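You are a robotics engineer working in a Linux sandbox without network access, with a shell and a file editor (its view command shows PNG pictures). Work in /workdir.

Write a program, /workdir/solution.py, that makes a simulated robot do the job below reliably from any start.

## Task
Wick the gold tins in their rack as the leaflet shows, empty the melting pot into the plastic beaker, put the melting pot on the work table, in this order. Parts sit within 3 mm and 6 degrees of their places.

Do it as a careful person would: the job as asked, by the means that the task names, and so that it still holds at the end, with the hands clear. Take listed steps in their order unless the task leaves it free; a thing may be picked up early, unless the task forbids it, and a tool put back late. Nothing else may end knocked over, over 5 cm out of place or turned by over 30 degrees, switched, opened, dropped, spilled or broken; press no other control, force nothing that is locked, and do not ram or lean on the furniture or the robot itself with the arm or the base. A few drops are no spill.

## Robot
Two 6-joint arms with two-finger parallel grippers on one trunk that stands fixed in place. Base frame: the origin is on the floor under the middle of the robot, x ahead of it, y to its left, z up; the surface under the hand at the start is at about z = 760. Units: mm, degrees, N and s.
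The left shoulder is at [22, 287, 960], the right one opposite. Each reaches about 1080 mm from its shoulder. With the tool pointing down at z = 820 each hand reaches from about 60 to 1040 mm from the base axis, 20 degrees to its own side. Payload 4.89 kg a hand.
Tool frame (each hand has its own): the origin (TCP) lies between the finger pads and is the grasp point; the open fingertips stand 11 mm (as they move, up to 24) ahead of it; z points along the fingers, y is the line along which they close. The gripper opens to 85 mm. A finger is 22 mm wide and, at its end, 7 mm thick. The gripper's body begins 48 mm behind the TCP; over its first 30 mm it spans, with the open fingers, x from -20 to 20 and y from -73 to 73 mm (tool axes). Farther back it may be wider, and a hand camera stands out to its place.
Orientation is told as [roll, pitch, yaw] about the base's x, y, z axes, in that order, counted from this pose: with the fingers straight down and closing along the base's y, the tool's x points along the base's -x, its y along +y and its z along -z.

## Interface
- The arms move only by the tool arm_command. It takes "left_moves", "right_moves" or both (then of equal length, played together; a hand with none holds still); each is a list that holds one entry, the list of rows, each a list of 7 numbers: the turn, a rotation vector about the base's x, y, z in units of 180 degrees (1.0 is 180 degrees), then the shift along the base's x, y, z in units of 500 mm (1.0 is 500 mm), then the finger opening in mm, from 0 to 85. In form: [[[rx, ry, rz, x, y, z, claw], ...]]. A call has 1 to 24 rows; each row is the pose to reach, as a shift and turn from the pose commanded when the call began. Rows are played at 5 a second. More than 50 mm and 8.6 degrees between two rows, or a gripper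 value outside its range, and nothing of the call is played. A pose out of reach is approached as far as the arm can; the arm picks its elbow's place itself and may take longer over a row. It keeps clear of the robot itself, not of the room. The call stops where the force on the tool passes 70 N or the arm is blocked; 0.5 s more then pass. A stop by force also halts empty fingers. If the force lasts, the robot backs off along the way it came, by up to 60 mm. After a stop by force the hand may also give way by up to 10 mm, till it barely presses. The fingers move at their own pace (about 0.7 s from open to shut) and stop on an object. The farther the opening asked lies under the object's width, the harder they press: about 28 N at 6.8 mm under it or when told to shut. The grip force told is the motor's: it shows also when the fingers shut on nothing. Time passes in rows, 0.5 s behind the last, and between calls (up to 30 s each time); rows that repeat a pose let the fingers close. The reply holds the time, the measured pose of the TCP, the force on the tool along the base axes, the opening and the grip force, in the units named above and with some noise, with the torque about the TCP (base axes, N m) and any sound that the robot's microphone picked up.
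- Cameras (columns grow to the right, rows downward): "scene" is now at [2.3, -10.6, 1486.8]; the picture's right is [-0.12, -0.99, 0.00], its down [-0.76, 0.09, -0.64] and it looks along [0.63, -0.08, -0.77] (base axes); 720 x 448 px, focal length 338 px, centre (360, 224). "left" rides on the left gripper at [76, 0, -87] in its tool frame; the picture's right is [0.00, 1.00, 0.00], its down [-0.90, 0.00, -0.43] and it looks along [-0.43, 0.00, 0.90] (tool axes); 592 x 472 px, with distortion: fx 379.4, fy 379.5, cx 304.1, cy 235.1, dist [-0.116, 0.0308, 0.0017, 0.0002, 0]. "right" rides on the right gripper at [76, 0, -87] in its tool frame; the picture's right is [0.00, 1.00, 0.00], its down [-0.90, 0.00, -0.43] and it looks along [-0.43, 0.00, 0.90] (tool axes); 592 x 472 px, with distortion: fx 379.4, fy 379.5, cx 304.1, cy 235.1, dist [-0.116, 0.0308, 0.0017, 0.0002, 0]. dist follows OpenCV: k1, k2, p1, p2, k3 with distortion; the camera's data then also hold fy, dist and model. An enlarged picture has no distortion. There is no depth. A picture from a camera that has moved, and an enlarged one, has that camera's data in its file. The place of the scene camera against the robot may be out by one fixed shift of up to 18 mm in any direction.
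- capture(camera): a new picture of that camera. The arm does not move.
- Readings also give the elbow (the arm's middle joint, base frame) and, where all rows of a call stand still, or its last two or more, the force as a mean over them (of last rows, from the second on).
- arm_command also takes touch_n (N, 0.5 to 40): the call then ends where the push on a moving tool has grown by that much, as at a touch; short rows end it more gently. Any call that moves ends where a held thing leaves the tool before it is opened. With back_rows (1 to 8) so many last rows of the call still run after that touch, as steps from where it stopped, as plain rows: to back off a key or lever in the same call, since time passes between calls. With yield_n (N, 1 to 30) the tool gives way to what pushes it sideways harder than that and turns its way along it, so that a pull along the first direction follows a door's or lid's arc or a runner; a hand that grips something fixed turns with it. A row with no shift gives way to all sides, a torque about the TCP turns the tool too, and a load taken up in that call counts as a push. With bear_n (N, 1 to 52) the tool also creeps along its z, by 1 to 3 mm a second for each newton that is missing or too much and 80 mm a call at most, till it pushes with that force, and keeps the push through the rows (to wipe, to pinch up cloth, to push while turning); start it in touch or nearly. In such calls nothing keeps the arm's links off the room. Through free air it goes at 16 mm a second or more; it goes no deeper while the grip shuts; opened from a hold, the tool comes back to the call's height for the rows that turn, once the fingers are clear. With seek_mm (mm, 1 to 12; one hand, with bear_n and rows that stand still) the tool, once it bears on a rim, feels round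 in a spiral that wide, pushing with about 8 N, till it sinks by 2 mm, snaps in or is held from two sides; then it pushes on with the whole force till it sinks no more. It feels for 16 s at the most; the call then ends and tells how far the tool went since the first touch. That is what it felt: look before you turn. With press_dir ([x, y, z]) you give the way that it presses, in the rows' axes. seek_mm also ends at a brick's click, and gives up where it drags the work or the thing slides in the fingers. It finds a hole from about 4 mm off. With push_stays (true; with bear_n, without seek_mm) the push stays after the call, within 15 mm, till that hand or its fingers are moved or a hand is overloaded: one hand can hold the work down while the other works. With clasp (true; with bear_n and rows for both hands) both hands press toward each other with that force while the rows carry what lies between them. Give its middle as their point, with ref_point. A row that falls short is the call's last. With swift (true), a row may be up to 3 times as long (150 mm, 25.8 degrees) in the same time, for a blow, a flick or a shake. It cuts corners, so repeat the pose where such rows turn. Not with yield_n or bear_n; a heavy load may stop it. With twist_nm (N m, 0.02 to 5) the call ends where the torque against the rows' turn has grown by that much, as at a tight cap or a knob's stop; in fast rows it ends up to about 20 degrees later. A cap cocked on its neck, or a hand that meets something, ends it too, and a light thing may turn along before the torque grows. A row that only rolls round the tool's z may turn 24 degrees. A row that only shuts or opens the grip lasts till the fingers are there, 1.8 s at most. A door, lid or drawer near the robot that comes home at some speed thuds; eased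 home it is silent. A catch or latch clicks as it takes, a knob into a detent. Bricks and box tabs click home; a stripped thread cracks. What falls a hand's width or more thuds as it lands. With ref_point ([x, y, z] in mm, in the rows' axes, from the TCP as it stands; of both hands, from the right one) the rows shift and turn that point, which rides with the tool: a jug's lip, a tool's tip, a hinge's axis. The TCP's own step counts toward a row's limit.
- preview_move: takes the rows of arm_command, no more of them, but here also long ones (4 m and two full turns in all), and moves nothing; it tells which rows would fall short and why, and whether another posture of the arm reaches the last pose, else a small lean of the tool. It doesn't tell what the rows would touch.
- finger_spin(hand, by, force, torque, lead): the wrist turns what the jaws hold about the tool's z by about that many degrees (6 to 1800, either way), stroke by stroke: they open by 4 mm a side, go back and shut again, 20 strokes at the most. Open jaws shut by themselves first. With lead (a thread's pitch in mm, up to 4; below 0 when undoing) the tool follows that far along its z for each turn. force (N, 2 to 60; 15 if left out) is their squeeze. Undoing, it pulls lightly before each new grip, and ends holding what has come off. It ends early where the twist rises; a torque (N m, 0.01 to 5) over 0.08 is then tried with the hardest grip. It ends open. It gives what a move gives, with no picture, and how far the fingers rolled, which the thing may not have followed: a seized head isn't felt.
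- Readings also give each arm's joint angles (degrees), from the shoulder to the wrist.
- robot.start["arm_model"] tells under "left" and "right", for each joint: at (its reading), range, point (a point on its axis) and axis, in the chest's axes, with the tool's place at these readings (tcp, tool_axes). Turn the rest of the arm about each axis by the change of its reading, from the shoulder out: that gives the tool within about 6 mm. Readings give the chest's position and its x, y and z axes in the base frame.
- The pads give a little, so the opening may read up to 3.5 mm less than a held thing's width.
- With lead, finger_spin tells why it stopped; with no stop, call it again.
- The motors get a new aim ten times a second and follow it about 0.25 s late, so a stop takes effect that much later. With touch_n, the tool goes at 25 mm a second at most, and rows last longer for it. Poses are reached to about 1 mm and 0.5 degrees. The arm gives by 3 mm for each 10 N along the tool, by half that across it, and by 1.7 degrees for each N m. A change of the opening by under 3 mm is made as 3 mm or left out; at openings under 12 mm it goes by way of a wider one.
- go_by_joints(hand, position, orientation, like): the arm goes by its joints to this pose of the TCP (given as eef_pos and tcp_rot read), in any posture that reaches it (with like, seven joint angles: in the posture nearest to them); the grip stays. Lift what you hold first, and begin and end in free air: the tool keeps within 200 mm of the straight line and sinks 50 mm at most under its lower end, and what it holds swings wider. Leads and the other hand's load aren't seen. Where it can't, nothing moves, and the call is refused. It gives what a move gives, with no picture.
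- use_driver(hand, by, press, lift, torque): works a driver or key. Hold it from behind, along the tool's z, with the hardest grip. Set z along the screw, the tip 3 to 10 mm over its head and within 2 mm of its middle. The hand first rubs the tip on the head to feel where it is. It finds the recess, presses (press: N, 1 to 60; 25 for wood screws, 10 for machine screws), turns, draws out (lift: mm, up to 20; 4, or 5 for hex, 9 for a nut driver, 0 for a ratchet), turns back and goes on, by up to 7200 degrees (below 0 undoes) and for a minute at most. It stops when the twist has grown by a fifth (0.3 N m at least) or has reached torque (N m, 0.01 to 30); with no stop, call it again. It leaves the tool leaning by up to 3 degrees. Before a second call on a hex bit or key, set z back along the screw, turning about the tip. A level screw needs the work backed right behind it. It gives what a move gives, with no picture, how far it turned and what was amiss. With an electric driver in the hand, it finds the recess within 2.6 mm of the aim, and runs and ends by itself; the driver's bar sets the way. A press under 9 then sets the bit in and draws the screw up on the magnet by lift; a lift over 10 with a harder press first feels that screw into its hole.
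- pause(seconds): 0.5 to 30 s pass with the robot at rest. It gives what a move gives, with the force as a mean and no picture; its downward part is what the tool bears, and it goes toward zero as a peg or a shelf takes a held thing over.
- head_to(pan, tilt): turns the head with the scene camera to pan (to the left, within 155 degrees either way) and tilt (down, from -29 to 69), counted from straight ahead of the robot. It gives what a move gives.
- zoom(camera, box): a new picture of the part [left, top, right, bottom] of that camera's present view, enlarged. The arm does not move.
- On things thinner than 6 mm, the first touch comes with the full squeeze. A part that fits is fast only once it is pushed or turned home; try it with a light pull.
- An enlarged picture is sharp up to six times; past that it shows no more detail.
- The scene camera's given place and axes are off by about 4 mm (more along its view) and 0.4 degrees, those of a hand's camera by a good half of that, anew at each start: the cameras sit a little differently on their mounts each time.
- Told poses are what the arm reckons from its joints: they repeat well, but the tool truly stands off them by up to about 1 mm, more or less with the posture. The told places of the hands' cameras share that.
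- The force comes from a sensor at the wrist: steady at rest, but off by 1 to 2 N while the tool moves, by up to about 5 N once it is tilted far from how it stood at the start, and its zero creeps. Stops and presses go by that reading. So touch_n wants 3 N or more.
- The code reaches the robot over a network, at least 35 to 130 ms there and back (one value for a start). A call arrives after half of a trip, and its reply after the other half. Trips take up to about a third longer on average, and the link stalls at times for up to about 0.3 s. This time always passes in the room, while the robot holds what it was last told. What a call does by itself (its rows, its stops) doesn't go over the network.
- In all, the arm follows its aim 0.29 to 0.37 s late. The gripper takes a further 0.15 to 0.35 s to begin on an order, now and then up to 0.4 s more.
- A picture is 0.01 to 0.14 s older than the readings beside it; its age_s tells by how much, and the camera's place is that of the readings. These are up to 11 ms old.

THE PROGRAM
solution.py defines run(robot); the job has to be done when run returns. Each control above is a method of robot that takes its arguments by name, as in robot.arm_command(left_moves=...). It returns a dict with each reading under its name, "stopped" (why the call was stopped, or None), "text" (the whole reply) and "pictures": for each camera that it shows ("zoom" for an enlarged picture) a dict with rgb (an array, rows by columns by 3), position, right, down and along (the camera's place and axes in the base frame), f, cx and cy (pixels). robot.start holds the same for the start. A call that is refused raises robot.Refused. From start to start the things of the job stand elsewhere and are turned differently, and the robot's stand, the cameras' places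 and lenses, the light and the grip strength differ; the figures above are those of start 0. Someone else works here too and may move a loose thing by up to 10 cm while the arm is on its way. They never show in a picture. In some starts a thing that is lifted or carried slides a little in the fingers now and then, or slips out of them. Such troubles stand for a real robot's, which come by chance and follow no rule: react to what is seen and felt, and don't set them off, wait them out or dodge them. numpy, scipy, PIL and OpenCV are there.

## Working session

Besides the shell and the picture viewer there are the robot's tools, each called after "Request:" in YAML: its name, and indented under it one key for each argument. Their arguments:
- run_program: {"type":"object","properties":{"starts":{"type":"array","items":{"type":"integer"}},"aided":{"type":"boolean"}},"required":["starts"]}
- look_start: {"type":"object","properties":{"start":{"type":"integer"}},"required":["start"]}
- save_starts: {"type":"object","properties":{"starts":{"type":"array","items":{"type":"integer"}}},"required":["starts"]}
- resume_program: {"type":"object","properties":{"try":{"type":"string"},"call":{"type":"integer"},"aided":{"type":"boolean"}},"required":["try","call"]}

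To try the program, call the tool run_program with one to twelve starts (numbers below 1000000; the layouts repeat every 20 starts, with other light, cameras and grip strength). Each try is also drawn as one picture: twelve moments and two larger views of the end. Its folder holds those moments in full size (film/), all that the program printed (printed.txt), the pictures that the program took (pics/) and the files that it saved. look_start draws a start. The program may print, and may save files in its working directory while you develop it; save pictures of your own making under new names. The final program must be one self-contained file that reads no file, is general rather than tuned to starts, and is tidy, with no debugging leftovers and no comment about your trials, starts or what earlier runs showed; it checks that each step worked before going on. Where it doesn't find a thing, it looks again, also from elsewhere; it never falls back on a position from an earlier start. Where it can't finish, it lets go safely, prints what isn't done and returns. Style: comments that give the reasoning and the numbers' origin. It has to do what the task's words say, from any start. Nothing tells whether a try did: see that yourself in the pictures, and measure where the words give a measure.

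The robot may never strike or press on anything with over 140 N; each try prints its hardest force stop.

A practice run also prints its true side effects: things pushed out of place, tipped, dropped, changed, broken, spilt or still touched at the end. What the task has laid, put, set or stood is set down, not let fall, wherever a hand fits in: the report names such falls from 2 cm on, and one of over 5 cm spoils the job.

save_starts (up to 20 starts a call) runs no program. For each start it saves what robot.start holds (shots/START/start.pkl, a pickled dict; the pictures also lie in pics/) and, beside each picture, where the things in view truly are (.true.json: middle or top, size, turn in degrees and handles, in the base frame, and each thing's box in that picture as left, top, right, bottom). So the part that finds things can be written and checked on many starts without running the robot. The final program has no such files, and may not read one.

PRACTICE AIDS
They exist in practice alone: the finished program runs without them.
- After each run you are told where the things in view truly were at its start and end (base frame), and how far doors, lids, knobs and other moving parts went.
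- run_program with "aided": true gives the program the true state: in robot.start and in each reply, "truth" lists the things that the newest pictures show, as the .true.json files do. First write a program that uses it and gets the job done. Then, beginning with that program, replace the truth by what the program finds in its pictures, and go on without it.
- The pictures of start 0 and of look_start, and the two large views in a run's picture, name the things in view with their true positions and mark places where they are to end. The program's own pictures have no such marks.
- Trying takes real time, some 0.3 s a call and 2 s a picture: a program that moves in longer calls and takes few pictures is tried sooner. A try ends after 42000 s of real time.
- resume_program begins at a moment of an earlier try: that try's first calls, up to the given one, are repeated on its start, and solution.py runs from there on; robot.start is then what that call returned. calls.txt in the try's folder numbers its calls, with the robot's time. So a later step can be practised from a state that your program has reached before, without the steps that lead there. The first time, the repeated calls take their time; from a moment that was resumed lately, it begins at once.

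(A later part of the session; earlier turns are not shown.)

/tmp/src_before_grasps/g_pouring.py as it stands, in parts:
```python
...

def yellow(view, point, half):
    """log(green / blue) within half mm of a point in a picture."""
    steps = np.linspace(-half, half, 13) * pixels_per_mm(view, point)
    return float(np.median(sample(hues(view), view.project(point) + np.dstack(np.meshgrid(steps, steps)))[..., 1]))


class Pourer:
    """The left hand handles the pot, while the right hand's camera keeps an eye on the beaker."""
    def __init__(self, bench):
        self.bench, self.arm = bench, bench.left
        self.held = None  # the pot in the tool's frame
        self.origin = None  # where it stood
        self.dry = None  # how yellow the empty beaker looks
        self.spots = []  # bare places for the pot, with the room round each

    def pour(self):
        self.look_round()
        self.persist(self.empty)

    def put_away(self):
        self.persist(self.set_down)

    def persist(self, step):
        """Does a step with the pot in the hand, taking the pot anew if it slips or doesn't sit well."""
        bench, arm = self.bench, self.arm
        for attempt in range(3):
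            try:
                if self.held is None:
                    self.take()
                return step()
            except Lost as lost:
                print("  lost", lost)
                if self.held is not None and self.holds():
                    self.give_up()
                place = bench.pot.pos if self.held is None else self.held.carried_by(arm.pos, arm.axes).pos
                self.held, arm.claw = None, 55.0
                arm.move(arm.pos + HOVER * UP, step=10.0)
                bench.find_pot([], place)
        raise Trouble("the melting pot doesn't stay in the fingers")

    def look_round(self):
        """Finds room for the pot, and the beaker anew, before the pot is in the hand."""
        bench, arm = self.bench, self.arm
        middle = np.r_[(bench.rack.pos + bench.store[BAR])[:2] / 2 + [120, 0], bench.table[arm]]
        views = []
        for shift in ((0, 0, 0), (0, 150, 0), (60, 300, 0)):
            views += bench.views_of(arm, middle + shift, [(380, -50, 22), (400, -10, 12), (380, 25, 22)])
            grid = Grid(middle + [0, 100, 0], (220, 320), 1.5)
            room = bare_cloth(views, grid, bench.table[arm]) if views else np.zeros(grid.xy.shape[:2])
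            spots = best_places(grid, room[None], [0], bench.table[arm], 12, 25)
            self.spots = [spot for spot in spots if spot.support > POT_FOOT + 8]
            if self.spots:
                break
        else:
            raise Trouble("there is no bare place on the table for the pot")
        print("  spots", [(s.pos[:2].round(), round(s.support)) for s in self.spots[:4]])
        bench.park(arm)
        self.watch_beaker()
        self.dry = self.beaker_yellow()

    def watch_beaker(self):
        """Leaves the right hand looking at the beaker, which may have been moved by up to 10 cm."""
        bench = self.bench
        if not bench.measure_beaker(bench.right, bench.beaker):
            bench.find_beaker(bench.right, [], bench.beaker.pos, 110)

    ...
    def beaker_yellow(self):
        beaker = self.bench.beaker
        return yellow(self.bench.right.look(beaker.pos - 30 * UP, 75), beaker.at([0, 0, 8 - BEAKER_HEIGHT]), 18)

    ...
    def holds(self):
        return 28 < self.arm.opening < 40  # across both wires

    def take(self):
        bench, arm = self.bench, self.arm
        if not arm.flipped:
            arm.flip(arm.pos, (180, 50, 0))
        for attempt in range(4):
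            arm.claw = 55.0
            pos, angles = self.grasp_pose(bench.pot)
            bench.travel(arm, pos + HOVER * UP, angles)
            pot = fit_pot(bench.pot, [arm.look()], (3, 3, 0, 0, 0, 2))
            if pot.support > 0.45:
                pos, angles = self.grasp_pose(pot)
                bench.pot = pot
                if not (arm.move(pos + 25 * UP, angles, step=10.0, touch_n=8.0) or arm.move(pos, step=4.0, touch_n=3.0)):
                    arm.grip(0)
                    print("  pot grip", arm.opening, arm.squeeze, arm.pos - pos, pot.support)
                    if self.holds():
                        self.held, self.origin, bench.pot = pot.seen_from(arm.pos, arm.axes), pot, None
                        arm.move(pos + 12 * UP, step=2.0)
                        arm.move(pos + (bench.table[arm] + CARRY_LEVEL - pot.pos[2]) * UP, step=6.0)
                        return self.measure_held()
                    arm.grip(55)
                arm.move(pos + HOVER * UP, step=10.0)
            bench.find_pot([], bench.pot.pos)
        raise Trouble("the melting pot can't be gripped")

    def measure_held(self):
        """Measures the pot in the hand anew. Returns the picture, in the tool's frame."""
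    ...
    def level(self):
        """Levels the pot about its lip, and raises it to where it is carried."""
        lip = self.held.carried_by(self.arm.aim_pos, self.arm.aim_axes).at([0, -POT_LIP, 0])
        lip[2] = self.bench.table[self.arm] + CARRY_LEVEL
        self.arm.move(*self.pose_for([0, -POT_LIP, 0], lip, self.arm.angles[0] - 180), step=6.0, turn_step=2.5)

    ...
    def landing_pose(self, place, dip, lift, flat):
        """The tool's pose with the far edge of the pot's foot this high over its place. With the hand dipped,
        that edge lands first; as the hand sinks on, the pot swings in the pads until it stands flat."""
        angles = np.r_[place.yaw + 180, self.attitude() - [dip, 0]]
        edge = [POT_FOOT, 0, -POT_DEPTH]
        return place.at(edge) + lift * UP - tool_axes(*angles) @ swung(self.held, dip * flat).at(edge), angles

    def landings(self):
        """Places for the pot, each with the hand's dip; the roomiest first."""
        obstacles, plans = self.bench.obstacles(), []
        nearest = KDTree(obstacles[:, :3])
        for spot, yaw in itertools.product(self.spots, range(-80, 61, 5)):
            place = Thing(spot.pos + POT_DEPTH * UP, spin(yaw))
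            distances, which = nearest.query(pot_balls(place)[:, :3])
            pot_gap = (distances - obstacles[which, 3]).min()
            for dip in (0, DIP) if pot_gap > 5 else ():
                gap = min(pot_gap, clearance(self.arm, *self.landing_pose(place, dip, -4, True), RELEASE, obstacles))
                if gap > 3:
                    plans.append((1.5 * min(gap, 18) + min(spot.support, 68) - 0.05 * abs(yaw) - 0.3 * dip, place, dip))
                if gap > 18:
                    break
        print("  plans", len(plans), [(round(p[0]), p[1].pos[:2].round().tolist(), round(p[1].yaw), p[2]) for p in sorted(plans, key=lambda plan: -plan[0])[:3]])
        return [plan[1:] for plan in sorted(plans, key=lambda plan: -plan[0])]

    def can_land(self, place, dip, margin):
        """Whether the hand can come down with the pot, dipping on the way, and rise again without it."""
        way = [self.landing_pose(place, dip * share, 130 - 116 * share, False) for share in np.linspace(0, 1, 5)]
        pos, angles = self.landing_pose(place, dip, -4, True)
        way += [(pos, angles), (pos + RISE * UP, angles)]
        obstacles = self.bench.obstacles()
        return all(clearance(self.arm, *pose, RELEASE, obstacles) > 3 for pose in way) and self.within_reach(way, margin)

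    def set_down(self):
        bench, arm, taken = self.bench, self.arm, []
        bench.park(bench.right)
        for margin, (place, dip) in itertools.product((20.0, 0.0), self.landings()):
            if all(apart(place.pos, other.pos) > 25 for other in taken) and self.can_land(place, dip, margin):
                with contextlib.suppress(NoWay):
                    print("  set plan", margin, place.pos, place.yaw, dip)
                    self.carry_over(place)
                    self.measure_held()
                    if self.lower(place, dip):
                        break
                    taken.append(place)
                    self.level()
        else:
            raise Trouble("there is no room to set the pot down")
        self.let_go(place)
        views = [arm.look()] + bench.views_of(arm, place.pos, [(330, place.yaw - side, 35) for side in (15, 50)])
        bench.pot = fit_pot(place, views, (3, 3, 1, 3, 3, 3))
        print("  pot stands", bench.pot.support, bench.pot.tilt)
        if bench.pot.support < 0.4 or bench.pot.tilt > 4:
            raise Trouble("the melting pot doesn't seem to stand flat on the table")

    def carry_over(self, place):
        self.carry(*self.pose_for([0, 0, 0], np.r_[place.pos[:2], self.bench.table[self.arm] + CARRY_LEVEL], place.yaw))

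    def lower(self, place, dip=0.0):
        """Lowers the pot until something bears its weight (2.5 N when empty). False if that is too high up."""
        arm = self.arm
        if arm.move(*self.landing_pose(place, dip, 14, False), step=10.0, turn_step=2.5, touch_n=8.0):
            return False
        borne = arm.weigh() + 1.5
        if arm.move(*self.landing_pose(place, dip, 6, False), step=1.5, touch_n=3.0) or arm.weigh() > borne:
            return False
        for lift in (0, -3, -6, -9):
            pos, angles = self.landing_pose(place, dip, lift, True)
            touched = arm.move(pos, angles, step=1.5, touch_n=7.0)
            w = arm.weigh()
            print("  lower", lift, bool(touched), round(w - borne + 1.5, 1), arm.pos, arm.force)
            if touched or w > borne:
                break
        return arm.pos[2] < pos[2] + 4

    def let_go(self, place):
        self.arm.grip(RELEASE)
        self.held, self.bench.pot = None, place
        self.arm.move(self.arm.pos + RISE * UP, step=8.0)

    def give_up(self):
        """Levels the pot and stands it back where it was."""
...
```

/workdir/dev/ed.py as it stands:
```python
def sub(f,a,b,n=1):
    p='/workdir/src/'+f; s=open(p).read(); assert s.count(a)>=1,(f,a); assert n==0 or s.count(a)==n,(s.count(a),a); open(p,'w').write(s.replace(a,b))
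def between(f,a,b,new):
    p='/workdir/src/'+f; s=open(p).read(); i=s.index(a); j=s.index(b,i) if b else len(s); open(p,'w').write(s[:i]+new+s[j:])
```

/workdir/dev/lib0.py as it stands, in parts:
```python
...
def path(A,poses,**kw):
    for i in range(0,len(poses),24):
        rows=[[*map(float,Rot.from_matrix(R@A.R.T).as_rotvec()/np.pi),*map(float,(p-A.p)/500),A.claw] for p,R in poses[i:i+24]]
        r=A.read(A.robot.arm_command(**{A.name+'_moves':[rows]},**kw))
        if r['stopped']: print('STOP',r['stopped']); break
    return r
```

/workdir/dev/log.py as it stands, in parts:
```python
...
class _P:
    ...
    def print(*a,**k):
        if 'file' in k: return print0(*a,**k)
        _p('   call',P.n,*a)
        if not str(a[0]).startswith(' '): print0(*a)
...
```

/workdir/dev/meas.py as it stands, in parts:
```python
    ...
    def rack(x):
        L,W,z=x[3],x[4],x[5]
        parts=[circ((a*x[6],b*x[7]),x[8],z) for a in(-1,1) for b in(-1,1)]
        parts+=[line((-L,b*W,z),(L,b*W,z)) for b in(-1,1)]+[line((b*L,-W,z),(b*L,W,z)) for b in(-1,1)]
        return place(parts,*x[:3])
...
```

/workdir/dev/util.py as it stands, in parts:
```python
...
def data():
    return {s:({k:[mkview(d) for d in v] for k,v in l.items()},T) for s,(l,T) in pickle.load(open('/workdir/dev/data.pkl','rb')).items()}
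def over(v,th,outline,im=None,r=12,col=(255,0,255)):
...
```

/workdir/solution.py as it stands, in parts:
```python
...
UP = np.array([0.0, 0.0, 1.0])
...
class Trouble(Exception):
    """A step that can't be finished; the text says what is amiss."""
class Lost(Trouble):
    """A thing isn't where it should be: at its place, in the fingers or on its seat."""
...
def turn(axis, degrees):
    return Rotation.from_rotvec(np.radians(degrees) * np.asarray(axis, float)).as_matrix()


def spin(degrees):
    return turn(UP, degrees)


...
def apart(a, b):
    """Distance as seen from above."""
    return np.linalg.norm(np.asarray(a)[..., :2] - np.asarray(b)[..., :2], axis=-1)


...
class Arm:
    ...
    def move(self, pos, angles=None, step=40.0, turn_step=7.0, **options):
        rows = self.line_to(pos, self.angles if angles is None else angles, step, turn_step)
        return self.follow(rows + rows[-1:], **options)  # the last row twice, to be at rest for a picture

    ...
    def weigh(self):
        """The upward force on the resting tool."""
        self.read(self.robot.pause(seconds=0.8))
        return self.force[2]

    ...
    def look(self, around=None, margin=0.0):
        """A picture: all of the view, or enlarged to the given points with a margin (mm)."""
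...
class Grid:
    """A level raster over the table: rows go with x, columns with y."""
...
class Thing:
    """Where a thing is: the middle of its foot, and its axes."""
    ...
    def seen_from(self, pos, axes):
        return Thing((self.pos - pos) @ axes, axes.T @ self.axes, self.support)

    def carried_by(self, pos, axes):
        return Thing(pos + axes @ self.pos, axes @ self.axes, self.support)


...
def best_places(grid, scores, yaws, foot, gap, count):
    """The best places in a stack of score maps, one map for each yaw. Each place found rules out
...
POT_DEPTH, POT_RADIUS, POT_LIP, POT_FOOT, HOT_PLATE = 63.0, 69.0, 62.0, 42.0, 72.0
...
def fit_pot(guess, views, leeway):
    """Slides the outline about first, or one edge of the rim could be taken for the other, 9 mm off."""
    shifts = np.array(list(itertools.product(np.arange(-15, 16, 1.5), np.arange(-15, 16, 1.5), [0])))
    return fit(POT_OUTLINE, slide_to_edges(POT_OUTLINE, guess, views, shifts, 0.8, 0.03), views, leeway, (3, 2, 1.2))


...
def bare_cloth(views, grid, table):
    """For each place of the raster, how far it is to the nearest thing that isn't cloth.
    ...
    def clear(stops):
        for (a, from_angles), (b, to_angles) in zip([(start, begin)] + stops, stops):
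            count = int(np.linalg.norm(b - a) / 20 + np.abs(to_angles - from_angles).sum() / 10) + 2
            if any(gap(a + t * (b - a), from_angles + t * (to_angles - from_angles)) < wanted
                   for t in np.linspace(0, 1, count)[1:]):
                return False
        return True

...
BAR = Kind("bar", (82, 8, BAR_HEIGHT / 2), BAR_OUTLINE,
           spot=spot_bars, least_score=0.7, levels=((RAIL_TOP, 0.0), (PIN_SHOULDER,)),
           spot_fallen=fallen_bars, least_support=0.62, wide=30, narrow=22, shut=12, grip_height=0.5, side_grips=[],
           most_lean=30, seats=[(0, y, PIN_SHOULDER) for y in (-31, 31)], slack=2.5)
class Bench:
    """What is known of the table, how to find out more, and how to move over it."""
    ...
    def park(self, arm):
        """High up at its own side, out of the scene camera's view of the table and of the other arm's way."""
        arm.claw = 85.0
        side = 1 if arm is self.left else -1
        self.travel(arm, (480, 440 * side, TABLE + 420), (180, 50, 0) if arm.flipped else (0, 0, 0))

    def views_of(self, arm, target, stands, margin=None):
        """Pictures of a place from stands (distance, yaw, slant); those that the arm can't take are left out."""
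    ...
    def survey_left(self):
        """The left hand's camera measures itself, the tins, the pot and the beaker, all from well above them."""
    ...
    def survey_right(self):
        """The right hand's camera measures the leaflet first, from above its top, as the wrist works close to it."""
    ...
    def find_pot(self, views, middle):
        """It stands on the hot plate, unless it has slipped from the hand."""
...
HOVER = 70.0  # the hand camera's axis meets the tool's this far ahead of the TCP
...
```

```bash
cd /workdir; cat > /tmp/e.py <<'E'
import sys; sys.path.insert(0,'/workdir/dev')
from ed import *
f='g_pouring.py'
sub(f,'''def yellow(view, point, half):''','''def fit_standing_pot(view, place):
    """It may lean on something with the edge of its foot, which raises its rim."""
    leans = [(0, 0), *itertools.product((5, 10), range(0, 360, 60))]
    guesses = [Thing(place.pos + np.radians(lean) * POT_FOOT * UP, turn(spin(way)[:, 0], lean) @ place.axes)
               for lean, way in leans]
    return max((fit_pot(guess, [view], (3, 3, 2, 3, 3, 3)) for guess in guesses), key=lambda pot: pot.support)


def yellow(view, point, half):''')
sub(f,'''        self.origin = None  # where it stood
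''','''        self.origin = None  # where it stood at first
''')
sub(f,'''        self.spots = []  # bare places for the pot, with the room round each
''','''        self.spots = []  # bare places for the pot, with the room round each
        self.tried = []  # places where it has been lowered
''')
between(f,'''    def persist(self, step):''','''    def watch_beaker(self):''','''    def persist(self, step):
        """Does a step with the pot in the hand, taking the pot anew if it slips or doesn't sit or stand well."""
        bench, arm = self.bench, self.arm
        for _ in range(4):
            try:
                if self.held is None:
                    self.take()
                return step()
            except Lost as lost:
                print("  lost", lost)
                reason = str(lost)
            if self.held is not None and self.holds():
                self.give_up()
            arm.claw = 55.0
            arm.move(arm.pos + HOVER * UP, step=10.0)
            if self.held is not None:
                place, self.held = self.held.carried_by(arm.pos, arm.axes).pos, None
                bench.find_pot([], place)
        raise Trouble(reason)

    def look_round(self):
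        """Finds room for the pot behind the boards, and the beaker anew, before the pot is in the hand."""
        bench, views = self.bench, []
        table = bench.table[self.arm]
        middle = np.r_[(bench.rack.pos + bench.store[BAR])[:2] / 2 + [120, 0], table]
        grid = Grid(middle + [0, 100, 0], (220, 320), 1.5)
        for shift in ((0, 0, 0), (0, 150, 0), (60, 300, 0)):
            for arm, yaws in ((bench.right, (0, 35)), (bench.left, (-50, -10))):
                views += bench.views_of(arm, middle + shift, [(390, yaw, 18) for yaw in yaws])
                bench.park(arm)
            room = bare_cloth(views, grid, table) if views else np.zeros(grid.xy.shape[:2])
            spots = best_places(grid, room[None], [0], table, 12, 30)
            self.spots = [spot for spot in spots if spot.support > POT_FOOT + 8]
            if self.spots:
                break
        else:
            raise Trouble("there is no bare place on the table for the pot")
        print("  spots", len(views), [(s.pos[:2].round(), round(s.support)) for s in self.spots[:4]])
        self.watch_beaker()
        self.dry = self.beaker_yellow()

''')
sub(f,'''self.held, self.origin, bench.pot = pot.seen_from(arm.pos, arm.axes), pot, None''','''self.held, self.origin, bench.pot = pot.seen_from(arm.pos, arm.axes), self.origin or pot, None''')
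sub(f,'''plans.append((1.5 * min(gap, 18) + min(spot.support, 68) - 0.05 * abs(yaw) - 0.3 * dip, place, dip))''','''plans.append((min(gap, 18) + min(spot.support, 68) - 0.05 * abs(yaw) - 0.15 * dip, place, dip))''')
between(f,'''    def set_down(self):''','''    def carry_over(self, place):''','''    def set_down(self):
        bench, arm = self.bench, self.arm
        bench.park(bench.right)
        for margin, (place, dip) in itertools.product((20.0, 0.0), self.landings()):
            if all(apart(place.pos, other.pos) > 25 for other in self.tried) and self.can_land(place, dip, margin):
                with contextlib.suppress(NoWay):
                    print("  set plan", margin, place.pos, place.yaw, dip)
                    self.carry_over(place)
                    self.measure_held()
                    self.tried.append(place)
                    if self.lower(place, dip):
                        break
                    self.level()
        else:
            raise Trouble("there is no room to set the pot down")
        self.let_go(place)
        bench.pot = fit_standing_pot(arm.look(), place)
        print("  pot stands", bench.pot.support, bench.pot.tilt, bench.pot.pos - place.pos)
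        if bench.pot.support < 0.5 or bench.pot.tilt > 3:  # standing flat, it is measured to about 1 degree
            raise Lost("the melting pot doesn't stand flat on the table")

''')
between(f,'''    def lower(self, place, dip=0.0):''','''    def let_go(self, place):''','''    def lower(self, place, dip=0.0):
        """Lowers the pot until its weight (2.5 N when empty) is borne. False unless that is at the place's
        level: a thing under the far edge of its foot takes about half of the weight, and earlier."""
        arm = self.arm
        if arm.move(*self.landing_pose(place, dip, 35, False), step=10.0, turn_step=2.5, touch_n=8.0):
            return False
        hanging = arm.weigh()
        touched = arm.move(*self.landing_pose(place, dip, 6, False), step=3.0, touch_n=4.0)
        w = arm.weigh()
        print("  lower", 6, bool(touched), round(w - hanging, 1), arm.pos, arm.force)
        if touched or w > hanging + 1.1:
            return False
        for lift in (0, -3, -6, -9):
            pos, angles = self.landing_pose(place, dip, lift, True)
            touched = arm.move(pos, angles, step=1.5, touch_n=7.0)
            w = arm.weigh()
            print("  lower", lift, bool(touched), round(w - hanging, 1), arm.pos, arm.force)
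            if touched or w > hanging + 1.5:
                return arm.pos[2] < pos[2] + 4
        return False

''')
E
python3 /tmp/e.py; cat dev/ed.py; grep -n "def between" -A8 dev/ed.py >/dev/null; grep -n "def watch_beaker\|def carry_over\|def let_go" src/g_pouring.py
cat > dev/exp7.py <<'E'


def run(robot):
    bench = Bench(robot); mode=int(abs(robot.start['left_eef_pos'][0]*10))%2
    bench.survey_left(); bench.park(bench.left); bench.survey_right(); bench.park(bench.right)
    p=Pourer(bench); p.pour()
    L=p.landings; first=[1]
    def landings():
        out=L()
        if first and abs(bench.rack.pos[0]-440.5)<4 and abs(bench.rack.pos[1]+135)<4:
            first.clear(); out=[(Thing(np.array([657.8,-213.4,out[0][0].pos[2]]),spin(5.)),0)]+out
        return out
    p.landings=landings
    p.put_away(); bench.park(bench.left); print("done",mode)
E
cat build.sh; ./build.sh dev/exp7.py dev/log.py && python3 -m py_compile solution.py
```

```text
def sub(f,a,b,n=1):
    p='/workdir/src/'+f; s=open(p).read(); assert s.count(a)>=1,(f,a); assert n==0 or s.count(a)==n,(s.count(a),a); open(p,'w').write(s.replace(a,b))
def between(f,a,b,new):
    p='/workdir/src/'+f; s=open(p).read(); i=s.index(a); j=s.index(b,i) if b else len(s); open(p,'w').write(s[:i]+new+s[j:])
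104:    def watch_beaker(self):
314:    def carry_over(self, place):
338:    def let_go(self, place):
#!/bin/bash
cd /workdir; python3 - "$@" <<'P'
import glob,sys
s='\n\n'.join(open(f).read() for f in sorted(glob.glob('src/*.py')))
open('dev/sol.py','w').write(s)
open('solution.py','w').write(s+''.join(open(f).read() for f in sys.argv[1:]))
P
```

Request:
run_program:
  starts: [306,4,9,13,10,1]
  aided: true

```text
start 306: the program ran to its end; ended at 317 s after 121 calls; force stops 0; side effects: none; picture: runs/037_start306/film.png
truly, at the start (base frame, mm): wicking rack middle [440.0, -134.0, 790.0], turned -173.0 degrees; gold tealight tin middle [449.0, 68.0, 773.0], turned 180.0 degrees; gold tealight tin middle [440.0, 1.0, 773.0], turned 19.0 degrees; gold tealight tin middle [370.0, 104.0, 773.0], turned -129.0 degrees; gold tealight tin middle [376.0, 0.0, 773.0], turned -169.0 degrees; tabbed wick middle [354.0, -439.0, 780.0], turned -154.0 degrees; tabbed wick middle [371.0, -260.0, 784.0], turned 43.0 degrees; tabbed wick middle [307.0, -236.0, 780.0], turned 7.0 degrees; tabbed wick middle [371.0, -392.0, 784.0], turned -90.0 degrees; wick bar middle [431.0, -327.0, 779.0], turned -90.0 degrees; wick bar middle [481.0, -327.0, 779.0], turned -90.0 degrees; melting pot middle [732.0, 224.0, 864.0], turned -109.0 degrees; plastic beaker middle [614.0, 31.0, 810.0], turned 43.0 degrees; work table top [715.0, -423.0, 760.0], turned -90.0 degrees; tin board middle [415.0, 54.0, 764.0], turned -80.0 degrees; heat dial middle [736.0, 149.0, 782.0], turned to 0.0 degrees (shut 0.0, open 180.0)
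truly, at the end (base frame, mm): wicking rack middle [440.0, -134.0, 790.0], turned -173.0 degrees; gold tealight tin middle [449.0, 68.0, 773.0], turned 180.0 degrees; gold tealight tin middle [440.0, 1.0, 773.0], turned 19.0 degrees; gold tealight tin middle [370.0, 104.0, 773.0], turned -129.0 degrees; gold tealight tin middle [376.0, 0.0, 773.0], turned -169.0 degrees; tabbed wick middle [354.0, -439.0, 780.0], turned -154.0 degrees; tabbed wick middle [371.0, -260.0, 784.0], turned 43.0 degrees; tabbed wick middle [307.0, -236.0, 780.0], turned 7.0 degrees; tabbed wick middle [371.0, -392.0, 784.0], turned -90.0 degrees; wick bar middle [431.0, -327.0, 779.0], turned -90.0 degrees; wick bar middle [481.0, -327.0, 779.0], turned -90.0 degrees; melting pot middle [553.0, -225.0, 792.0], turned -90.0 degrees; plastic beaker middle [614.0, 31.0, 810.0], turned 43.0 degrees; work table top [715.0, -423.0, 760.0], turned -90.0 degrees; empty tealight tin middle [699.0, 478.0, 870.0], turned -107.0 degrees; empty tealight tin middle [700.0, 446.0, 855.0], turned -90.0 degrees
truly, parts that move: heat dial turns from 0 (shut) to 180 (open) degrees: 0 at the start, 0 to 0 on the way, 0 at the end; power strip switch turns from -12 (shut) to 12 (open) degrees: 12 at the start, 12 to 12 on the way, 12 at the end
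done 1

start 4: the program ran to its end; ended at 267 s after 96 calls; force stops 0; side effects: none; picture: runs/037_start4/film.png
truly, at the start (base frame, mm): wicking rack middle [606.0, -53.0, 790.0], turned 13.0 degrees; gold tealight tin middle [596.0, 174.0, 773.0], turned -98.0 degrees; gold tealight tin middle [590.0, 117.0, 773.0], turned 67.0 degrees; gold tealight tin middle [525.0, 184.0, 773.0], turned -98.0 degrees; gold tealight tin middle [507.0, 123.0, 773.0], turned 129.0 degrees; tabbed wick middle [457.0, -176.0, 780.0], turned -158.0 degrees; tabbed wick middle [459.0, -235.0, 780.0], turned -1.0 degrees; tabbed wick middle [644.0, -156.0, 780.0], turned 9.0 degrees; tabbed wick middle [456.0, -290.0, 780.0], turned -114.0 degrees; wick bar middle [555.0, -235.0, 779.0], turned -90.0 degrees; wick bar middle [605.0, -235.0, 779.0], turned -90.0 degrees; melting pot middle [876.0, 326.0, 864.0], turned -106.0 degrees; plastic beaker middle [733.0, 152.0, 805.0], turned 167.0 degrees; work table top [865.0, -322.0, 760.0], turned -90.0 degrees; power strip switch middle [706.0, 454.0, 790.0], turned to 12.0 degrees (shut -12.0, open 12.0); tin board middle [556.0, 143.0, 764.0], turned -98.0 degrees
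truly, at the end (base frame, mm): wicking rack middle [606.0, -53.0, 790.0], turned 13.0 degrees; gold tealight tin middle [596.0, 174.0, 773.0], turned -98.0 degrees; gold tealight tin middle [590.0, 117.0, 773.0], turned 67.0 degrees; gold tealight tin middle [525.0, 184.0, 773.0], turned -98.0 degrees; gold tealight tin middle [507.0, 123.0, 773.0], turned 129.0 degrees; tabbed wick middle [457.0, -176.0, 780.0], turned -158.0 degrees; tabbed wick middle [459.0, -235.0, 780.0], turned -1.0 degrees; tabbed wick middle [644.0, -156.0, 780.0], turned 9.0 degrees; tabbed wick middle [456.0, -290.0, 780.0], turned -114.0 degrees; wick bar middle [555.0, -235.0, 779.0], turned -90.0 degrees; wick bar middle [605.0, -235.0, 779.0], turned -90.0 degrees; melting pot middle [719.0, -133.0, 792.0], turned -80.0 degrees; plastic beaker middle [733.0, 152.0, 805.0], turned 167.0 degrees; work table top [865.0, -322.0, 760.0], turned -90.0 degrees; wicking leaflet middle [573.0, -568.0, 893.0], turned -98.0 degrees
truly, parts that move: power strip switch turns from -12 (shut) to 12 (open) degrees: 12 at the start, 12 to 12 on the way, 12 at the end; heat dial turns from 0 (shut) to 180 (open) degrees: 0 at the start, 0 to 0 on the way, 0 at the end
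done 1

start 9: the program ran to its end; ended at 269 s after 99 calls; force stops 0; side effects: none; picture: runs/037_start9/film.png
truly, at the start (base frame, mm): wicking rack middle [601.0, -120.0, 790.0], turned -95.0 degrees; gold tealight tin middle [537.0, 119.0, 773.0], turned -93.0 degrees; gold tealight tin middle [533.0, 47.0, 773.0], turned -93.0 degrees; gold tealight tin middle [465.0, 123.0, 773.0], turned -93.0 degrees; gold tealight tin middle [461.0, 51.0, 773.0], turned -93.0 degrees; tabbed wick middle [591.0, -337.0, 780.0], turned -126.0 degrees; tabbed wick middle [445.0, -313.0, 784.0], turned -90.0 degrees; tabbed wick middle [406.0, -337.0, 780.0], turned 84.0 degrees; tabbed wick middle [410.0, -418.0, 780.0], turned 27.0 degrees; wick bar middle [505.0, -335.0, 779.0], turned -90.0 degrees; wick bar middle [555.0, -335.0, 779.0], turned -90.0 degrees; melting pot middle [839.0, 220.0, 864.0], turned -101.0 degrees; plastic beaker middle [635.0, 44.0, 805.0], turned -78.0 degrees; work table top [815.0, -422.0, 760.0], turned -90.0 degrees; tin board middle [499.0, 85.0, 764.0], turned -93.0 degrees; power strip switch middle [659.0, 333.0, 790.0], turned to 12.0 degrees (shut -12.0, open 12.0)
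truly, at the end (base frame, mm): wicking rack middle [601.0, -120.0, 790.0], turned -95.0 degrees; gold tealight tin middle [537.0, 119.0, 773.0], turned -93.0 degrees; gold tealight tin middle [533.0, 47.0, 773.0], turned -93.0 degrees; gold tealight tin middle [465.0, 123.0, 773.0], turned -93.0 degrees; gold tealight tin middle [461.0, 51.0, 773.0], turned -93.0 degrees; tabbed wick middle [591.0, -337.0, 780.0], turned -126.0 degrees; tabbed wick middle [445.0, -313.0, 784.0], turned -90.0 degrees; tabbed wick middle [406.0, -337.0, 780.0], turned 84.0 degrees; tabbed wick middle [410.0, -418.0, 780.0], turned 27.0 degrees; wick bar middle [505.0, -335.0, 779.0], turned -90.0 degrees; wick bar middle [555.0, -335.0, 779.0], turned -90.0 degrees; melting pot middle [609.0, -273.0, 792.0], turned -100.0 degrees; plastic beaker middle [635.0, 44.0, 805.0], turned -78.0 degrees; work table top [815.0, -422.0, 760.0], turned -90.0 degrees; wick board middle [500.0, -335.0, 767.0], turned -90.0 degrees; wicking leaflet middle [625.0, -678.0, 893.0], turned -90.0 degrees
truly, parts that move: power strip switch turns from -12 (shut) to 12 (open) degrees: 12 at the start, 12 to 12 on the way, 12 at the end; heat dial turns from 0 (shut) to 180 (open) degrees: 0 at the start, 0 to 0 on the way, 0 at the end
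done 0

start 13: the program ran to its end; ended at 264 s after 97 calls; force stops 0; side effects: none; picture: runs/037_start13/film.png
truly, at the start (base frame, mm): wicking rack middle [530.0, -109.0, 790.0], turned -101.0 degrees; gold tealight tin middle [512.0, 129.0, 773.0], turned -88.0 degrees; gold tealight tin middle [514.0, 57.0, 773.0], turned -88.0 degrees; gold tealight tin middle [440.0, 127.0, 773.0], turned -88.0 degrees; gold tealight tin middle [448.0, 36.0, 773.0], turned 90.0 degrees; tabbed wick middle [432.0, -248.0, 784.0], turned -89.0 degrees; tabbed wick middle [592.0, -250.0, 780.0], turned -139.0 degrees; tabbed wick middle [433.0, -336.0, 784.0], turned -89.0 degrees; tabbed wick middle [594.0, -396.0, 780.0], turned 102.0 degrees; wick bar middle [492.0, -314.0, 779.0], turned -89.0 degrees; wick bar middle [542.0, -313.0, 779.0], turned -89.0 degrees; melting pot middle [824.0, 224.0, 864.0], turned -108.0 degrees; plastic beaker middle [691.0, 26.0, 805.0], turned 139.0 degrees; work table top [815.0, -422.0, 760.0], turned -90.0 degrees; wick board middle [487.0, -314.0, 767.0], turned -89.0 degrees; tin board middle [477.0, 92.0, 764.0], turned -88.0 degrees
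truly, at the end (base frame, mm): wicking rack middle [530.0, -109.0, 790.0], turned -101.0 degrees; gold tealight tin middle [512.0, 129.0, 773.0], turned -88.0 degrees; gold tealight tin middle [514.0, 57.0, 773.0], turned -88.0 degrees; gold tealight tin middle [440.0, 127.0, 773.0], turned -88.0 degrees; gold tealight tin middle [448.0, 36.0, 773.0], turned 90.0 degrees; tabbed wick middle [432.0, -248.0, 784.0], turned -89.0 degrees; tabbed wick middle [592.0, -250.0, 780.0], turned -139.0 degrees; tabbed wick middle [433.0, -336.0, 784.0], turned -89.0 degrees; tabbed wick middle [594.0, -396.0, 780.0], turned 102.0 degrees; wick bar middle [492.0, -314.0, 779.0], turned -89.0 degrees; wick bar middle [542.0, -313.0, 779.0], turned -89.0 degrees; melting pot middle [672.0, -191.0, 792.0], turned -141.0 degrees; plastic beaker middle [691.0, 26.0, 805.0], turned 139.0 degrees; work table top [815.0, -422.0, 760.0], turned -90.0 degrees; wicking leaflet middle [616.0, -664.0, 893.0], turned -88.0 degrees; wick board middle [487.0, -314.0, 767.0], turned -89.0 degrees
truly, parts that move: power strip switch turns from -12 (shut) to 12 (open) degrees: 12 at the start, 12 to 12 on the way, 12 at the end; heat dial turns from 0 (shut) to 180 (open) degrees: 0 at the start, 0 to 0 on the way, 0 at the end
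done 1

start 10: the program ran to its end; ended at 265 s after 101 calls; force stops 0; side effects: none; picture: runs/037_start10/film.png
truly, at the start (base frame, mm): wicking rack middle [541.0, 11.0, 790.0], turned -6.0 degrees; gold tealight tin middle [557.0, 264.0, 773.0], turned -91.0 degrees; gold tealight tin middle [556.0, 192.0, 773.0], turned -91.0 degrees; gold tealight tin middle [486.0, 265.0, 773.0], turned -91.0 degrees; gold tealight tin middle [502.0, 177.0, 773.0], turned -177.0 degrees; tabbed wick middle [408.0, -113.0, 780.0], turned -42.0 degrees; tabbed wick middle [419.0, -233.0, 780.0], turned -135.0 degrees; tabbed wick middle [476.0, -200.0, 784.0], turned -87.0 degrees; tabbed wick middle [407.0, -288.0, 780.0], turned -35.0 degrees; wick bar middle [535.0, -175.0, 779.0], turned -87.0 degrees; wick bar middle [585.0, -172.0, 779.0], turned -87.0 degrees; melting pot middle [820.0, 378.0, 864.0], turned -107.0 degrees; plastic beaker middle [673.0, 162.0, 816.0], turned 164.0 degrees; work table top [815.0, -273.0, 760.0], turned -90.0 degrees; wick board middle [530.0, -175.0, 767.0], turned -87.0 degrees
truly, at the end (base frame, mm): wicking rack middle [541.0, 11.0, 790.0], turned -6.0 degrees; gold tealight tin middle [557.0, 264.0, 773.0], turned -91.0 degrees; gold tealight tin middle [556.0, 192.0, 773.0], turned -91.0 degrees; gold tealight tin middle [486.0, 265.0, 773.0], turned -91.0 degrees; gold tealight tin middle [502.0, 177.0, 773.0], turned -177.0 degrees; tabbed wick middle [408.0, -113.0, 780.0], turned -42.0 degrees; tabbed wick middle [419.0, -233.0, 780.0], turned -135.0 degrees; tabbed wick middle [476.0, -200.0, 784.0], turned -87.0 degrees; tabbed wick middle [407.0, -288.0, 780.0], turned -35.0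 degrees; wick bar middle [535.0, -175.0, 779.0], turned -87.0 degrees; wick bar middle [585.0, -172.0, 779.0], turned -87.0 degrees; melting pot middle [655.0, -84.0, 792.0], turned -80.0 degrees; plastic beaker middle [673.0, 162.0, 816.0], turned 164.0 degrees; work table top [815.0, -273.0, 760.0], turned -90.0 degrees; wicking leaflet middle [599.0, -523.0, 893.0], turned -92.0 degrees; power strip switch middle [652.0, 510.0, 790.0], turned to 12.0 degrees (shut -12.0, open 12.0)
truly, parts that move: power strip switch turns from -12 (shut) to 12 (open) degrees: 12 at the start, 12 to 12 on the way, 12 at the end; heat dial turns from 0 (shut) to 180 (open) degrees: 0 at the start, 0 to 0 on the way, 0 at the end
done 1

start 1: the program ran to its end; ended at 274 s after 103 calls; force stops 0; side effects: none; picture: runs/037_start1/film.png
truly, at the start (base frame, mm): wicking rack middle [647.0, 95.0, 790.0], turned 89.0 degrees; gold tealight tin middle [611.0, 324.0, 773.0], turned -95.0 degrees; gold tealight tin middle [605.0, 252.0, 773.0], turned -95.0 degrees; gold tealight tin middle [538.0, 313.0, 773.0], turned -79.0 degrees; gold tealight tin middle [525.0, 251.0, 773.0], turned -136.0 degrees; tabbed wick middle [461.0, -204.0, 780.0], turned 43.0 degrees; tabbed wick middle [517.0, -111.0, 784.0], turned -88.0 degrees; tabbed wick middle [462.0, -66.0, 780.0], turned -107.0 degrees; tabbed wick middle [461.0, -127.0, 780.0], turned -45.0 degrees; wick bar middle [578.0, -131.0, 779.0], turned -88.0 degrees; wick bar middle [628.0, -129.0, 779.0], turned -88.0 degrees; melting pot middle [882.0, 424.0, 864.0], turned -109.0 degrees; plastic beaker middle [794.0, 249.0, 816.0], turned 132.0 degrees; work table top [865.0, -223.0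, 760.0], turned -90.0 degrees; tin board middle [572.0, 291.0, 764.0], turned -95.0 degrees
truly, at the end (base frame, mm): wicking rack middle [647.0, 95.0, 790.0], turned 89.0 degrees; gold tealight tin middle [611.0, 324.0, 773.0], turned -95.0 degrees; gold tealight tin middle [605.0, 252.0, 773.0], turned -95.0 degrees; gold tealight tin middle [538.0, 313.0, 773.0], turned -79.0 degrees; gold tealight tin middle [525.0, 251.0, 773.0], turned -136.0 degrees; tabbed wick middle [461.0, -204.0, 780.0], turned 43.0 degrees; tabbed wick middle [517.0, -111.0, 784.0], turned -88.0 degrees; tabbed wick middle [462.0, -66.0, 780.0], turned -107.0 degrees; tabbed wick middle [461.0, -127.0, 780.0], turned -45.0 degrees; wick bar middle [578.0, -131.0, 779.0], turned -88.0 degrees; wick bar middle [628.0, -129.0, 779.0], turned -88.0 degrees; melting pot middle [726.0, -39.0, 792.0], turned -70.0 degrees; plastic beaker middle [794.0, 249.0, 816.0], turned 132.0 degrees; work table top [865.0, -223.0, 760.0], turned -90.0 degrees; wicking leaflet middle [601.0, -476.0, 893.0], turned -85.0 degrees
truly, parts that move: power strip switch turns from -12 (shut) to 12 (open) degrees: 12 at the start, 12 to 12 on the way, 12 at the end; heat dial turns from 0 (shut) to 180 (open) degrees: 0 at the start, 0 to 0 on the way, 0 at the end
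done 1
```

```bash
cd /workdir; for d in runs/037_*; do echo $d; grep -E "spots|plans|set plan| lower |pot stands|lost|STOP" $d/dev.txt | sed 's/array//g' | cut -c1-200; done
```

```text
runs/037_start1
   call 49   spots 4 [(([767., -24.]), 62), (([758., -35.]), 61), (([719., -57.]), 60), (([779., -21.]), 58)]
   call 85   plans 202 [(78, [767.0, -24.0], 20, 0), (77, [767.0, -24.0], 25, 0), (77, [767.0, -24.0], 15, 18.0)]
   call 88   set plan 20.0 [767.43372516 -24.07694704 822.82067962] 19.999999999999996 0
   call 95   lower 6 False -0.4 [664.2 -61.5 826. ] [-1.3  0.8 -2.7]
   call 97   lower 0 False 1.2 [664.3 -61.3 820.8] [-2.2  0.6 -1.1]
   call 99   lower -3 False 3.3 [663.3 -61.8 817.9] [-3.2 -0.1  1. ]
   call 102   pot stands 0.8143459915611815 0.2218842838212936 [3.05708635 0.71321123 2.14338021]
runs/037_start10
   call 49   spots 4 [(([700., -76.]), 67), (([712., -75.]), 64), (([690., -85.]), 62), (([681., -94.]), 60)]
   call 85   plans 236 [(85, [700.0, -76.0], 10, 0), (85, [700.0, -76.0], 15, 0), (83, [700.0, -76.0], 5, 0)]
   call 88   set plan 20.0 [700.05579679 -76.40328068 823.21568935] 9.999999999999998 0
   call 95   lower 6 False -0.1 [591.5 -94.2 825.7] [ 1.7  0.  -0.3]
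   call 97   lower 0 False 2.1 [590.9 -94.7 820.1] [1.8 0.5 1.9]
   call 100   pot stands 0.8205128205128205 0.3773649565070619 [-0.69701167 -0.38032369  1.3554951 ]
runs/037_start13
   call 44   spots 2 [(([ 664., -230.]), 82), (([ 653., -245.]), 79), (([ 676., -227.]), 76), (([ 647., -257.]), 76)]
   call 80   plans 154 [(80, [700.0, -225.0], -50, 18.0), (79, [712.0, -225.0], -50, 18.0), (79, [670.0, -216.0], -45, 18.0)]
   call 83   set plan 20.0 [ 699.90242477 -225.46625165  823.22629653] -50.00000000000001 18.0
   call 90   lower 6 False 0.2 [ 647.2 -160.8  869.5] [0.2 0.2 1. ]
   call 93   lower 0 False 2.7 [ 630.8 -140.7  821.5] [0.  0.5 3.5]
   call 96   pot stands 0.8671875 0.15026467127197982 [ 2.30350728 -1.4401304   1.15044978]
runs/037_start306
   call 49   spots 4 [(([ 599., -224.]), 69), (([ 611., -224.]), 65), (([ 582., -236.]), 65), (([ 623., -221.]), 60)]
   call 85   plans 130 [(83, [599.0, -224.0], 0, 18.0), (83, [599.0, -224.0], 5, 18.0), (82, [599.0, -224.0], -5, 18.0)]
   call 88   set plan 20.0 [ 657.8        -213.4         823.19121193] 5.0 0
   call 95   lower 6 False 0.6 [ 544.9 -223.2  828.5] [ 0.3  0.7 -1.1]
   call 97   lower 0 False 1.0 [ 544.3 -223.3  823.1] [-0.2  0.9 -0.7]
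   call 99   lower -3 False 1.4 [ 544.4 -223.6  819.5] [-0.2  0.6 -0.3]
   call 101   lower -6 False 1.1 [ 544.2 -223.5  817.1] [-0.2  1.1 -0.6]
   call 103   lower -9 False 0.5 [ 545.  -223.5  814.1] [ 0.1  1.  -1.2]
   call 108   set plan 20.0 [ 598.92887662 -224.21353058  823.19121193] 0.0 18.0
   call 114   lower 6 False 0.5 [ 513.3 -223.4  874.2] [ 0.1  0.1 -1.5]
   call 117   lower 0 False 4.1 [ 485.8 -223.8  825.5] [-1.1  0.5  2.1]
   call 120   pot stands 0.8373015873015873 0.3506333925193899 [ 0.63712786 -0.67705514  2.37057161]
runs/037_start4
   call 44   spots 2 [(([ 703., -297.]), 67), (([ 703., -167.]), 67), (([ 701., -179.]), 63), (([ 713., -303.]), 63)]
   call 80   plans 187 [(77, [764.0, -125.0], 10, 0), (73, [704.0, -261.0], -20, 0), (73, [704.0, -261.0], -25, 0)]
   call 83   set plan 20.0 [ 764.21722931 -124.54639385  822.58808773] 9.999999999999998 0
   call 90   lower 6 False 0.1 [ 655.9 -144.4  823.9] [ 1.3 -2.   0.2]
   call 92   lower 0 False 2.8 [ 655.5 -144.2  818.7] [ 0.1 -2.2  2.9]
   call 95   pot stands 0.8127659574468085 0.7434870207176637 [ 0.19420937 -0.49332983  1.77674703]
runs/037_start9
   call 44   spots 2 [(([ 653., -281.]), 62), (([ 649., -297.]), 61), (([ 721., -224.]), 60), (([ 715., -234.]), 57)]
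   call 81   plans 159 [(78, [653.0, -281.0], -10, 0), (78, [653.0, -281.0], -15, 0), (72, [653.0, -281.0], -10, 18.0)]
   call 84   set plan 20.0 [ 653.35164155 -280.69731184  822.53148463] -9.999999999999998 0
   call 91   lower 6 False 0.0 [ 542.7 -260.9  826.4] [2.9 9.  0. ]
   call 93   lower 0 False 1.1 [ 542.6 -261.1  821.3] [2.7 9.1 1.1]
   call 95   lower -3 False 3.6 [ 541.8 -261.1  818.3] [1.9 9.5 3.6]
   call 98   pot stands 0.8354430379746836 0.16450906504936444 [ 1.27647467 -0.46882181  2.03788857]
```

```bash
cd /workdir; python3 - <<'E'
import sys; sys.path.insert(0,'/workdir/dev')
from ed import *
f='g_pouring.py'
sub(f,"w > hanging + 1.5","w > hanging + 1.8")
sub(f,"level: a thing under the far edge of its foot takes about half of the weight, and earlier.","level. A thing under the edge of its foot takes only about half of the weight, as the pot swings in the pads.")
E
cat > dev/exp11.py <<'E'


def run(robot):
    bench = Bench(robot)
    bench.survey_left(); bench.park(bench.left); bench.survey_right(); bench.park(bench.right)
    p=Pourer(bench); p.pour()
    L=p.landings; first=[1]; low=p.lower; n=[0]
    def landings():
        out=L()
        if first:
            first.clear(); out=[(Thing(np.array([657.8,-213.4,out[0][0].pos[2]]),spin(5.)),0)]+out
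        return out
    def lower(*a):
        n[0]+=1; return low(*a) or n[0]==1
    p.landings=landings; p.lower=lower
    p.put_away(); bench.park(bench.left); print("done")
E
./build.sh dev/exp11.py dev/log.py
```

```text
(no output)
```

Request:
run_program:
  starts: [306,6]
  aided: true

```text
start 306: the program ran to its end; ended at 272 s after 99 calls; force stops 0; side effects: none; picture: runs/038_start306/film.png
truly, at the start (base frame, mm): wicking rack middle [440.0, -134.0, 790.0], turned -173.0 degrees; gold tealight tin middle [449.0, 68.0, 773.0], turned 180.0 degrees; gold tealight tin middle [440.0, 1.0, 773.0], turned 19.0 degrees; gold tealight tin middle [370.0, 104.0, 773.0], turned -129.0 degrees; gold tealight tin middle [376.0, 0.0, 773.0], turned -169.0 degrees; tabbed wick middle [354.0, -439.0, 780.0], turned -154.0 degrees; tabbed wick middle [371.0, -260.0, 784.0], turned 43.0 degrees; tabbed wick middle [307.0, -236.0, 780.0], turned 7.0 degrees; tabbed wick middle [371.0, -392.0, 784.0], turned -90.0 degrees; wick bar middle [431.0, -327.0, 779.0], turned -90.0 degrees; wick bar middle [481.0, -327.0, 779.0], turned -90.0 degrees; melting pot middle [732.0, 224.0, 864.0], turned -109.0 degrees; plastic beaker middle [614.0, 31.0, 810.0], turned 43.0 degrees; work table top [715.0, -423.0, 760.0], turned -90.0 degrees; tin board middle [415.0, 54.0, 764.0], turned -80.0 degrees; heat dial middle [736.0, 149.0, 782.0], turned to 0.0 degrees (shut 0.0, open 180.0)
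truly, at the end (base frame, mm): wicking rack middle [440.0, -134.0, 790.0], turned -173.0 degrees; gold tealight tin middle [449.0, 68.0, 773.0], turned 180.0 degrees; gold tealight tin middle [440.0, 1.0, 773.0], turned 19.0 degrees; gold tealight tin middle [370.0, 104.0, 773.0], turned -129.0 degrees; gold tealight tin middle [376.0, 0.0, 773.0], turned -169.0 degrees; tabbed wick middle [354.0, -439.0, 780.0], turned -154.0 degrees; tabbed wick middle [371.0, -260.0, 784.0], turned 43.0 degrees; tabbed wick middle [307.0, -236.0, 780.0], turned 7.0 degrees; tabbed wick middle [371.0, -392.0, 784.0], turned -90.0 degrees; wick bar middle [431.0, -327.0, 779.0], turned -90.0 degrees; wick bar middle [481.0, -327.0, 779.0], turned -90.0 degrees; melting pot middle [614.0, -215.0, 792.0], turned -83.0 degrees; plastic beaker middle [614.0, 31.0, 810.0], turned 43.0 degrees; work table top [715.0, -423.0, 760.0], turned -90.0 degrees; empty tealight tin middle [699.0, 478.0, 870.0], turned -107.0 degrees; empty tealight tin middle [700.0, 446.0, 855.0], turned -90.0 degrees
truly, parts that move: heat dial turns from 0 (shut) to 180 (open) degrees: 0 at the start, 0 to 0 on the way, 0 at the end; power strip switch turns from -12 (shut) to 12 (open) degrees: 12 at the start, 12 to 12 on the way, 12 at the end
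done

start 6: the program ran to its end; ended at 261 s after 99 calls; force stops 0; side effects: none; picture: runs/038_start6/film.png
truly, at the start (base frame, mm): wicking rack middle [440.0, -134.0, 790.0], turned -173.0 degrees; gold tealight tin middle [449.0, 68.0, 773.0], turned 180.0 degrees; gold tealight tin middle [440.0, 1.0, 773.0], turned 19.0 degrees; gold tealight tin middle [370.0, 104.0, 773.0], turned -129.0 degrees; gold tealight tin middle [376.0, 0.0, 773.0], turned -169.0 degrees; tabbed wick middle [354.0, -439.0, 780.0], turned -154.0 degrees; tabbed wick middle [371.0, -260.0, 784.0], turned 43.0 degrees; tabbed wick middle [307.0, -236.0, 780.0], turned 7.0 degrees; tabbed wick middle [371.0, -392.0, 784.0], turned -90.0 degrees; wick bar middle [431.0, -326.0, 779.0], turned -90.0 degrees; wick bar middle [481.0, -327.0, 779.0], turned -90.0 degrees; melting pot middle [732.0, 224.0, 864.0], turned -109.0 degrees; plastic beaker middle [614.0, 31.0, 810.0], turned 43.0 degrees; work table top [715.0, -422.0, 760.0], turned -90.0 degrees; wick board middle [426.0, -326.0, 767.0], turned -90.0 degrees; tin board middle [415.0, 54.0, 764.0], turned -80.0 degrees
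truly, at the end (base frame, mm): wicking rack middle [440.0, -134.0, 790.0], turned -173.0 degrees; gold tealight tin middle [449.0, 68.0, 773.0], turned 180.0 degrees; gold tealight tin middle [440.0, 1.0, 773.0], turned 19.0 degrees; gold tealight tin middle [370.0, 104.0, 773.0], turned -129.0 degrees; gold tealight tin middle [376.0, 0.0, 773.0], turned -169.0 degrees; tabbed wick middle [354.0, -439.0, 780.0], turned -154.0 degrees; tabbed wick middle [371.0, -260.0, 784.0], turned 43.0 degrees; tabbed wick middle [307.0, -236.0, 780.0], turned 7.0 degrees; tabbed wick middle [371.0, -392.0, 784.0], turned -90.0 degrees; wick bar middle [431.0, -326.0, 779.0], turned -90.0 degrees; wick bar middle [481.0, -327.0, 779.0], turned -90.0 degrees; melting pot middle [615.0, -214.0, 792.0], turned -87.0 degrees; plastic beaker middle [614.0, 31.0, 810.0], turned 43.0 degrees; work table top [715.0, -422.0, 760.0], turned -90.0 degrees; empty tealight tin middle [699.0, 478.0, 870.0], turned -107.0 degrees; empty tealight tin middle [700.0, 446.0, 855.0], turned -90.0 degrees
truly, parts that move: power strip switch turns from -12 (shut) to 12 (open) degrees: 12 at the start, 12 to 12 on the way, 12 at the end; heat dial turns from 0 (shut) to 180 (open) degrees: 0 at the start, 0 to 0 on the way, 0 at the end
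done
```

```bash
cd /workdir; for d in runs/038_*; do echo $d; grep -E "spots|plans|set plan| lower |pot stands|lost|STOP|pot grip|pot held|Error|Trouble" $d/dev.txt | sed 's/array//g' | cut -c1-200; done
```

```text
runs/038_start306
   call 49   spots 4 [(([ 599., -224.]), 69), (([ 611., -226.]), 66), (([ 635., -227.]), 65), (([ 582., -236.]), 65)]
   call 60   pot grip 33.4 41.5 [ 0.32323261 -0.19855568  0.42980503] 0.7130434782608696
   call 63   pot held [ 43.1   0.1 100.8] [180.   68.3  -0.1] 0.8504672897196262 33.4
   call 68   pot held [ 43.    0.2 100.3] [179.8  68.3  -0.1] 0.8364485981308412 33.4
   call 73   pot held [ 42.7   0.  100.7] [179.9  68.4  -0.3] 0.8130841121495327 33.4
   call 83   pot held [ 42.9   0.1 100.3] [179.8  68.4  -0. ] 0.7476635514018691 33.4
   call 85   plans 199 [(82, [599.0, -224.0], 0, 18.0), (81, [611.0, -226.0], 0, 18.0), (81, [611.0, -226.0], -5, 18.0)]
   call 88   set plan 20.0 [ 657.8        -213.4         823.32723772] 5.0 0
   call 91   pot held [ 41.2  -0.1 101.7] [180.1  69.7  -0.3] 0.6915887850467289 33.4
   call 95   lower 6 False 1.2 [ 548.2 -222.9  826.6] [ 0.8  0.7 -0.5]
   call 98   pot stands 0.7477876106194691 0.26785077796180196 [2.00271859 4.38824528 0.81507277]
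runs/038_start6
   call 49   spots 4 [(([ 596., -226.]), 68), (([ 585., -234.]), 65), (([ 608., -228.]), 64), (([ 578., -244.]), 61)]
   call 60   pot grip 33.2 38.8 [ 0.2289428  -0.23489753  0.29481607] 0.8061674008810573
   call 63   pot held [ 42.5   0.1 101.8] [180.1  68.9  -0.2] 0.8878504672897196 33.2
   call 68   pot held [ 42.5   0.2 101.5] [180.   68.9  -0.3] 0.8785046728971962 33.2
   call 73   pot held [ 42.3   0.2 101.7] [180.   69.   -0.4] 0.8785046728971962 33.2
   call 83   pot held [ 42.4   0.2 101.5] [179.7  68.8  -0.2] 0.8177570093457944 33.2
   call 85   plans 132 [(81, [596.0, -226.0], 0, 18.0), (80, [596.0, -226.0], -10, 18.0), (79, [596.0, -226.0], -5, 18.0)]
   call 88   set plan 20.0 [ 657.8        -213.4         823.26222668] 5.0 0
   call 91   pot held [ 42.3   0.1 101.8] [180.1  68.9  -0.4] 0.8644859813084113 33.2
   call 95   lower 6 False 1.3 [ 547.7 -222.6  826.3] [-0.7 -1.3  1.4]
   call 98   pot stands 0.7675438596491229 2.1780033717423968 [ 2.01038043  2.62295246 -0.2467382 ]
```

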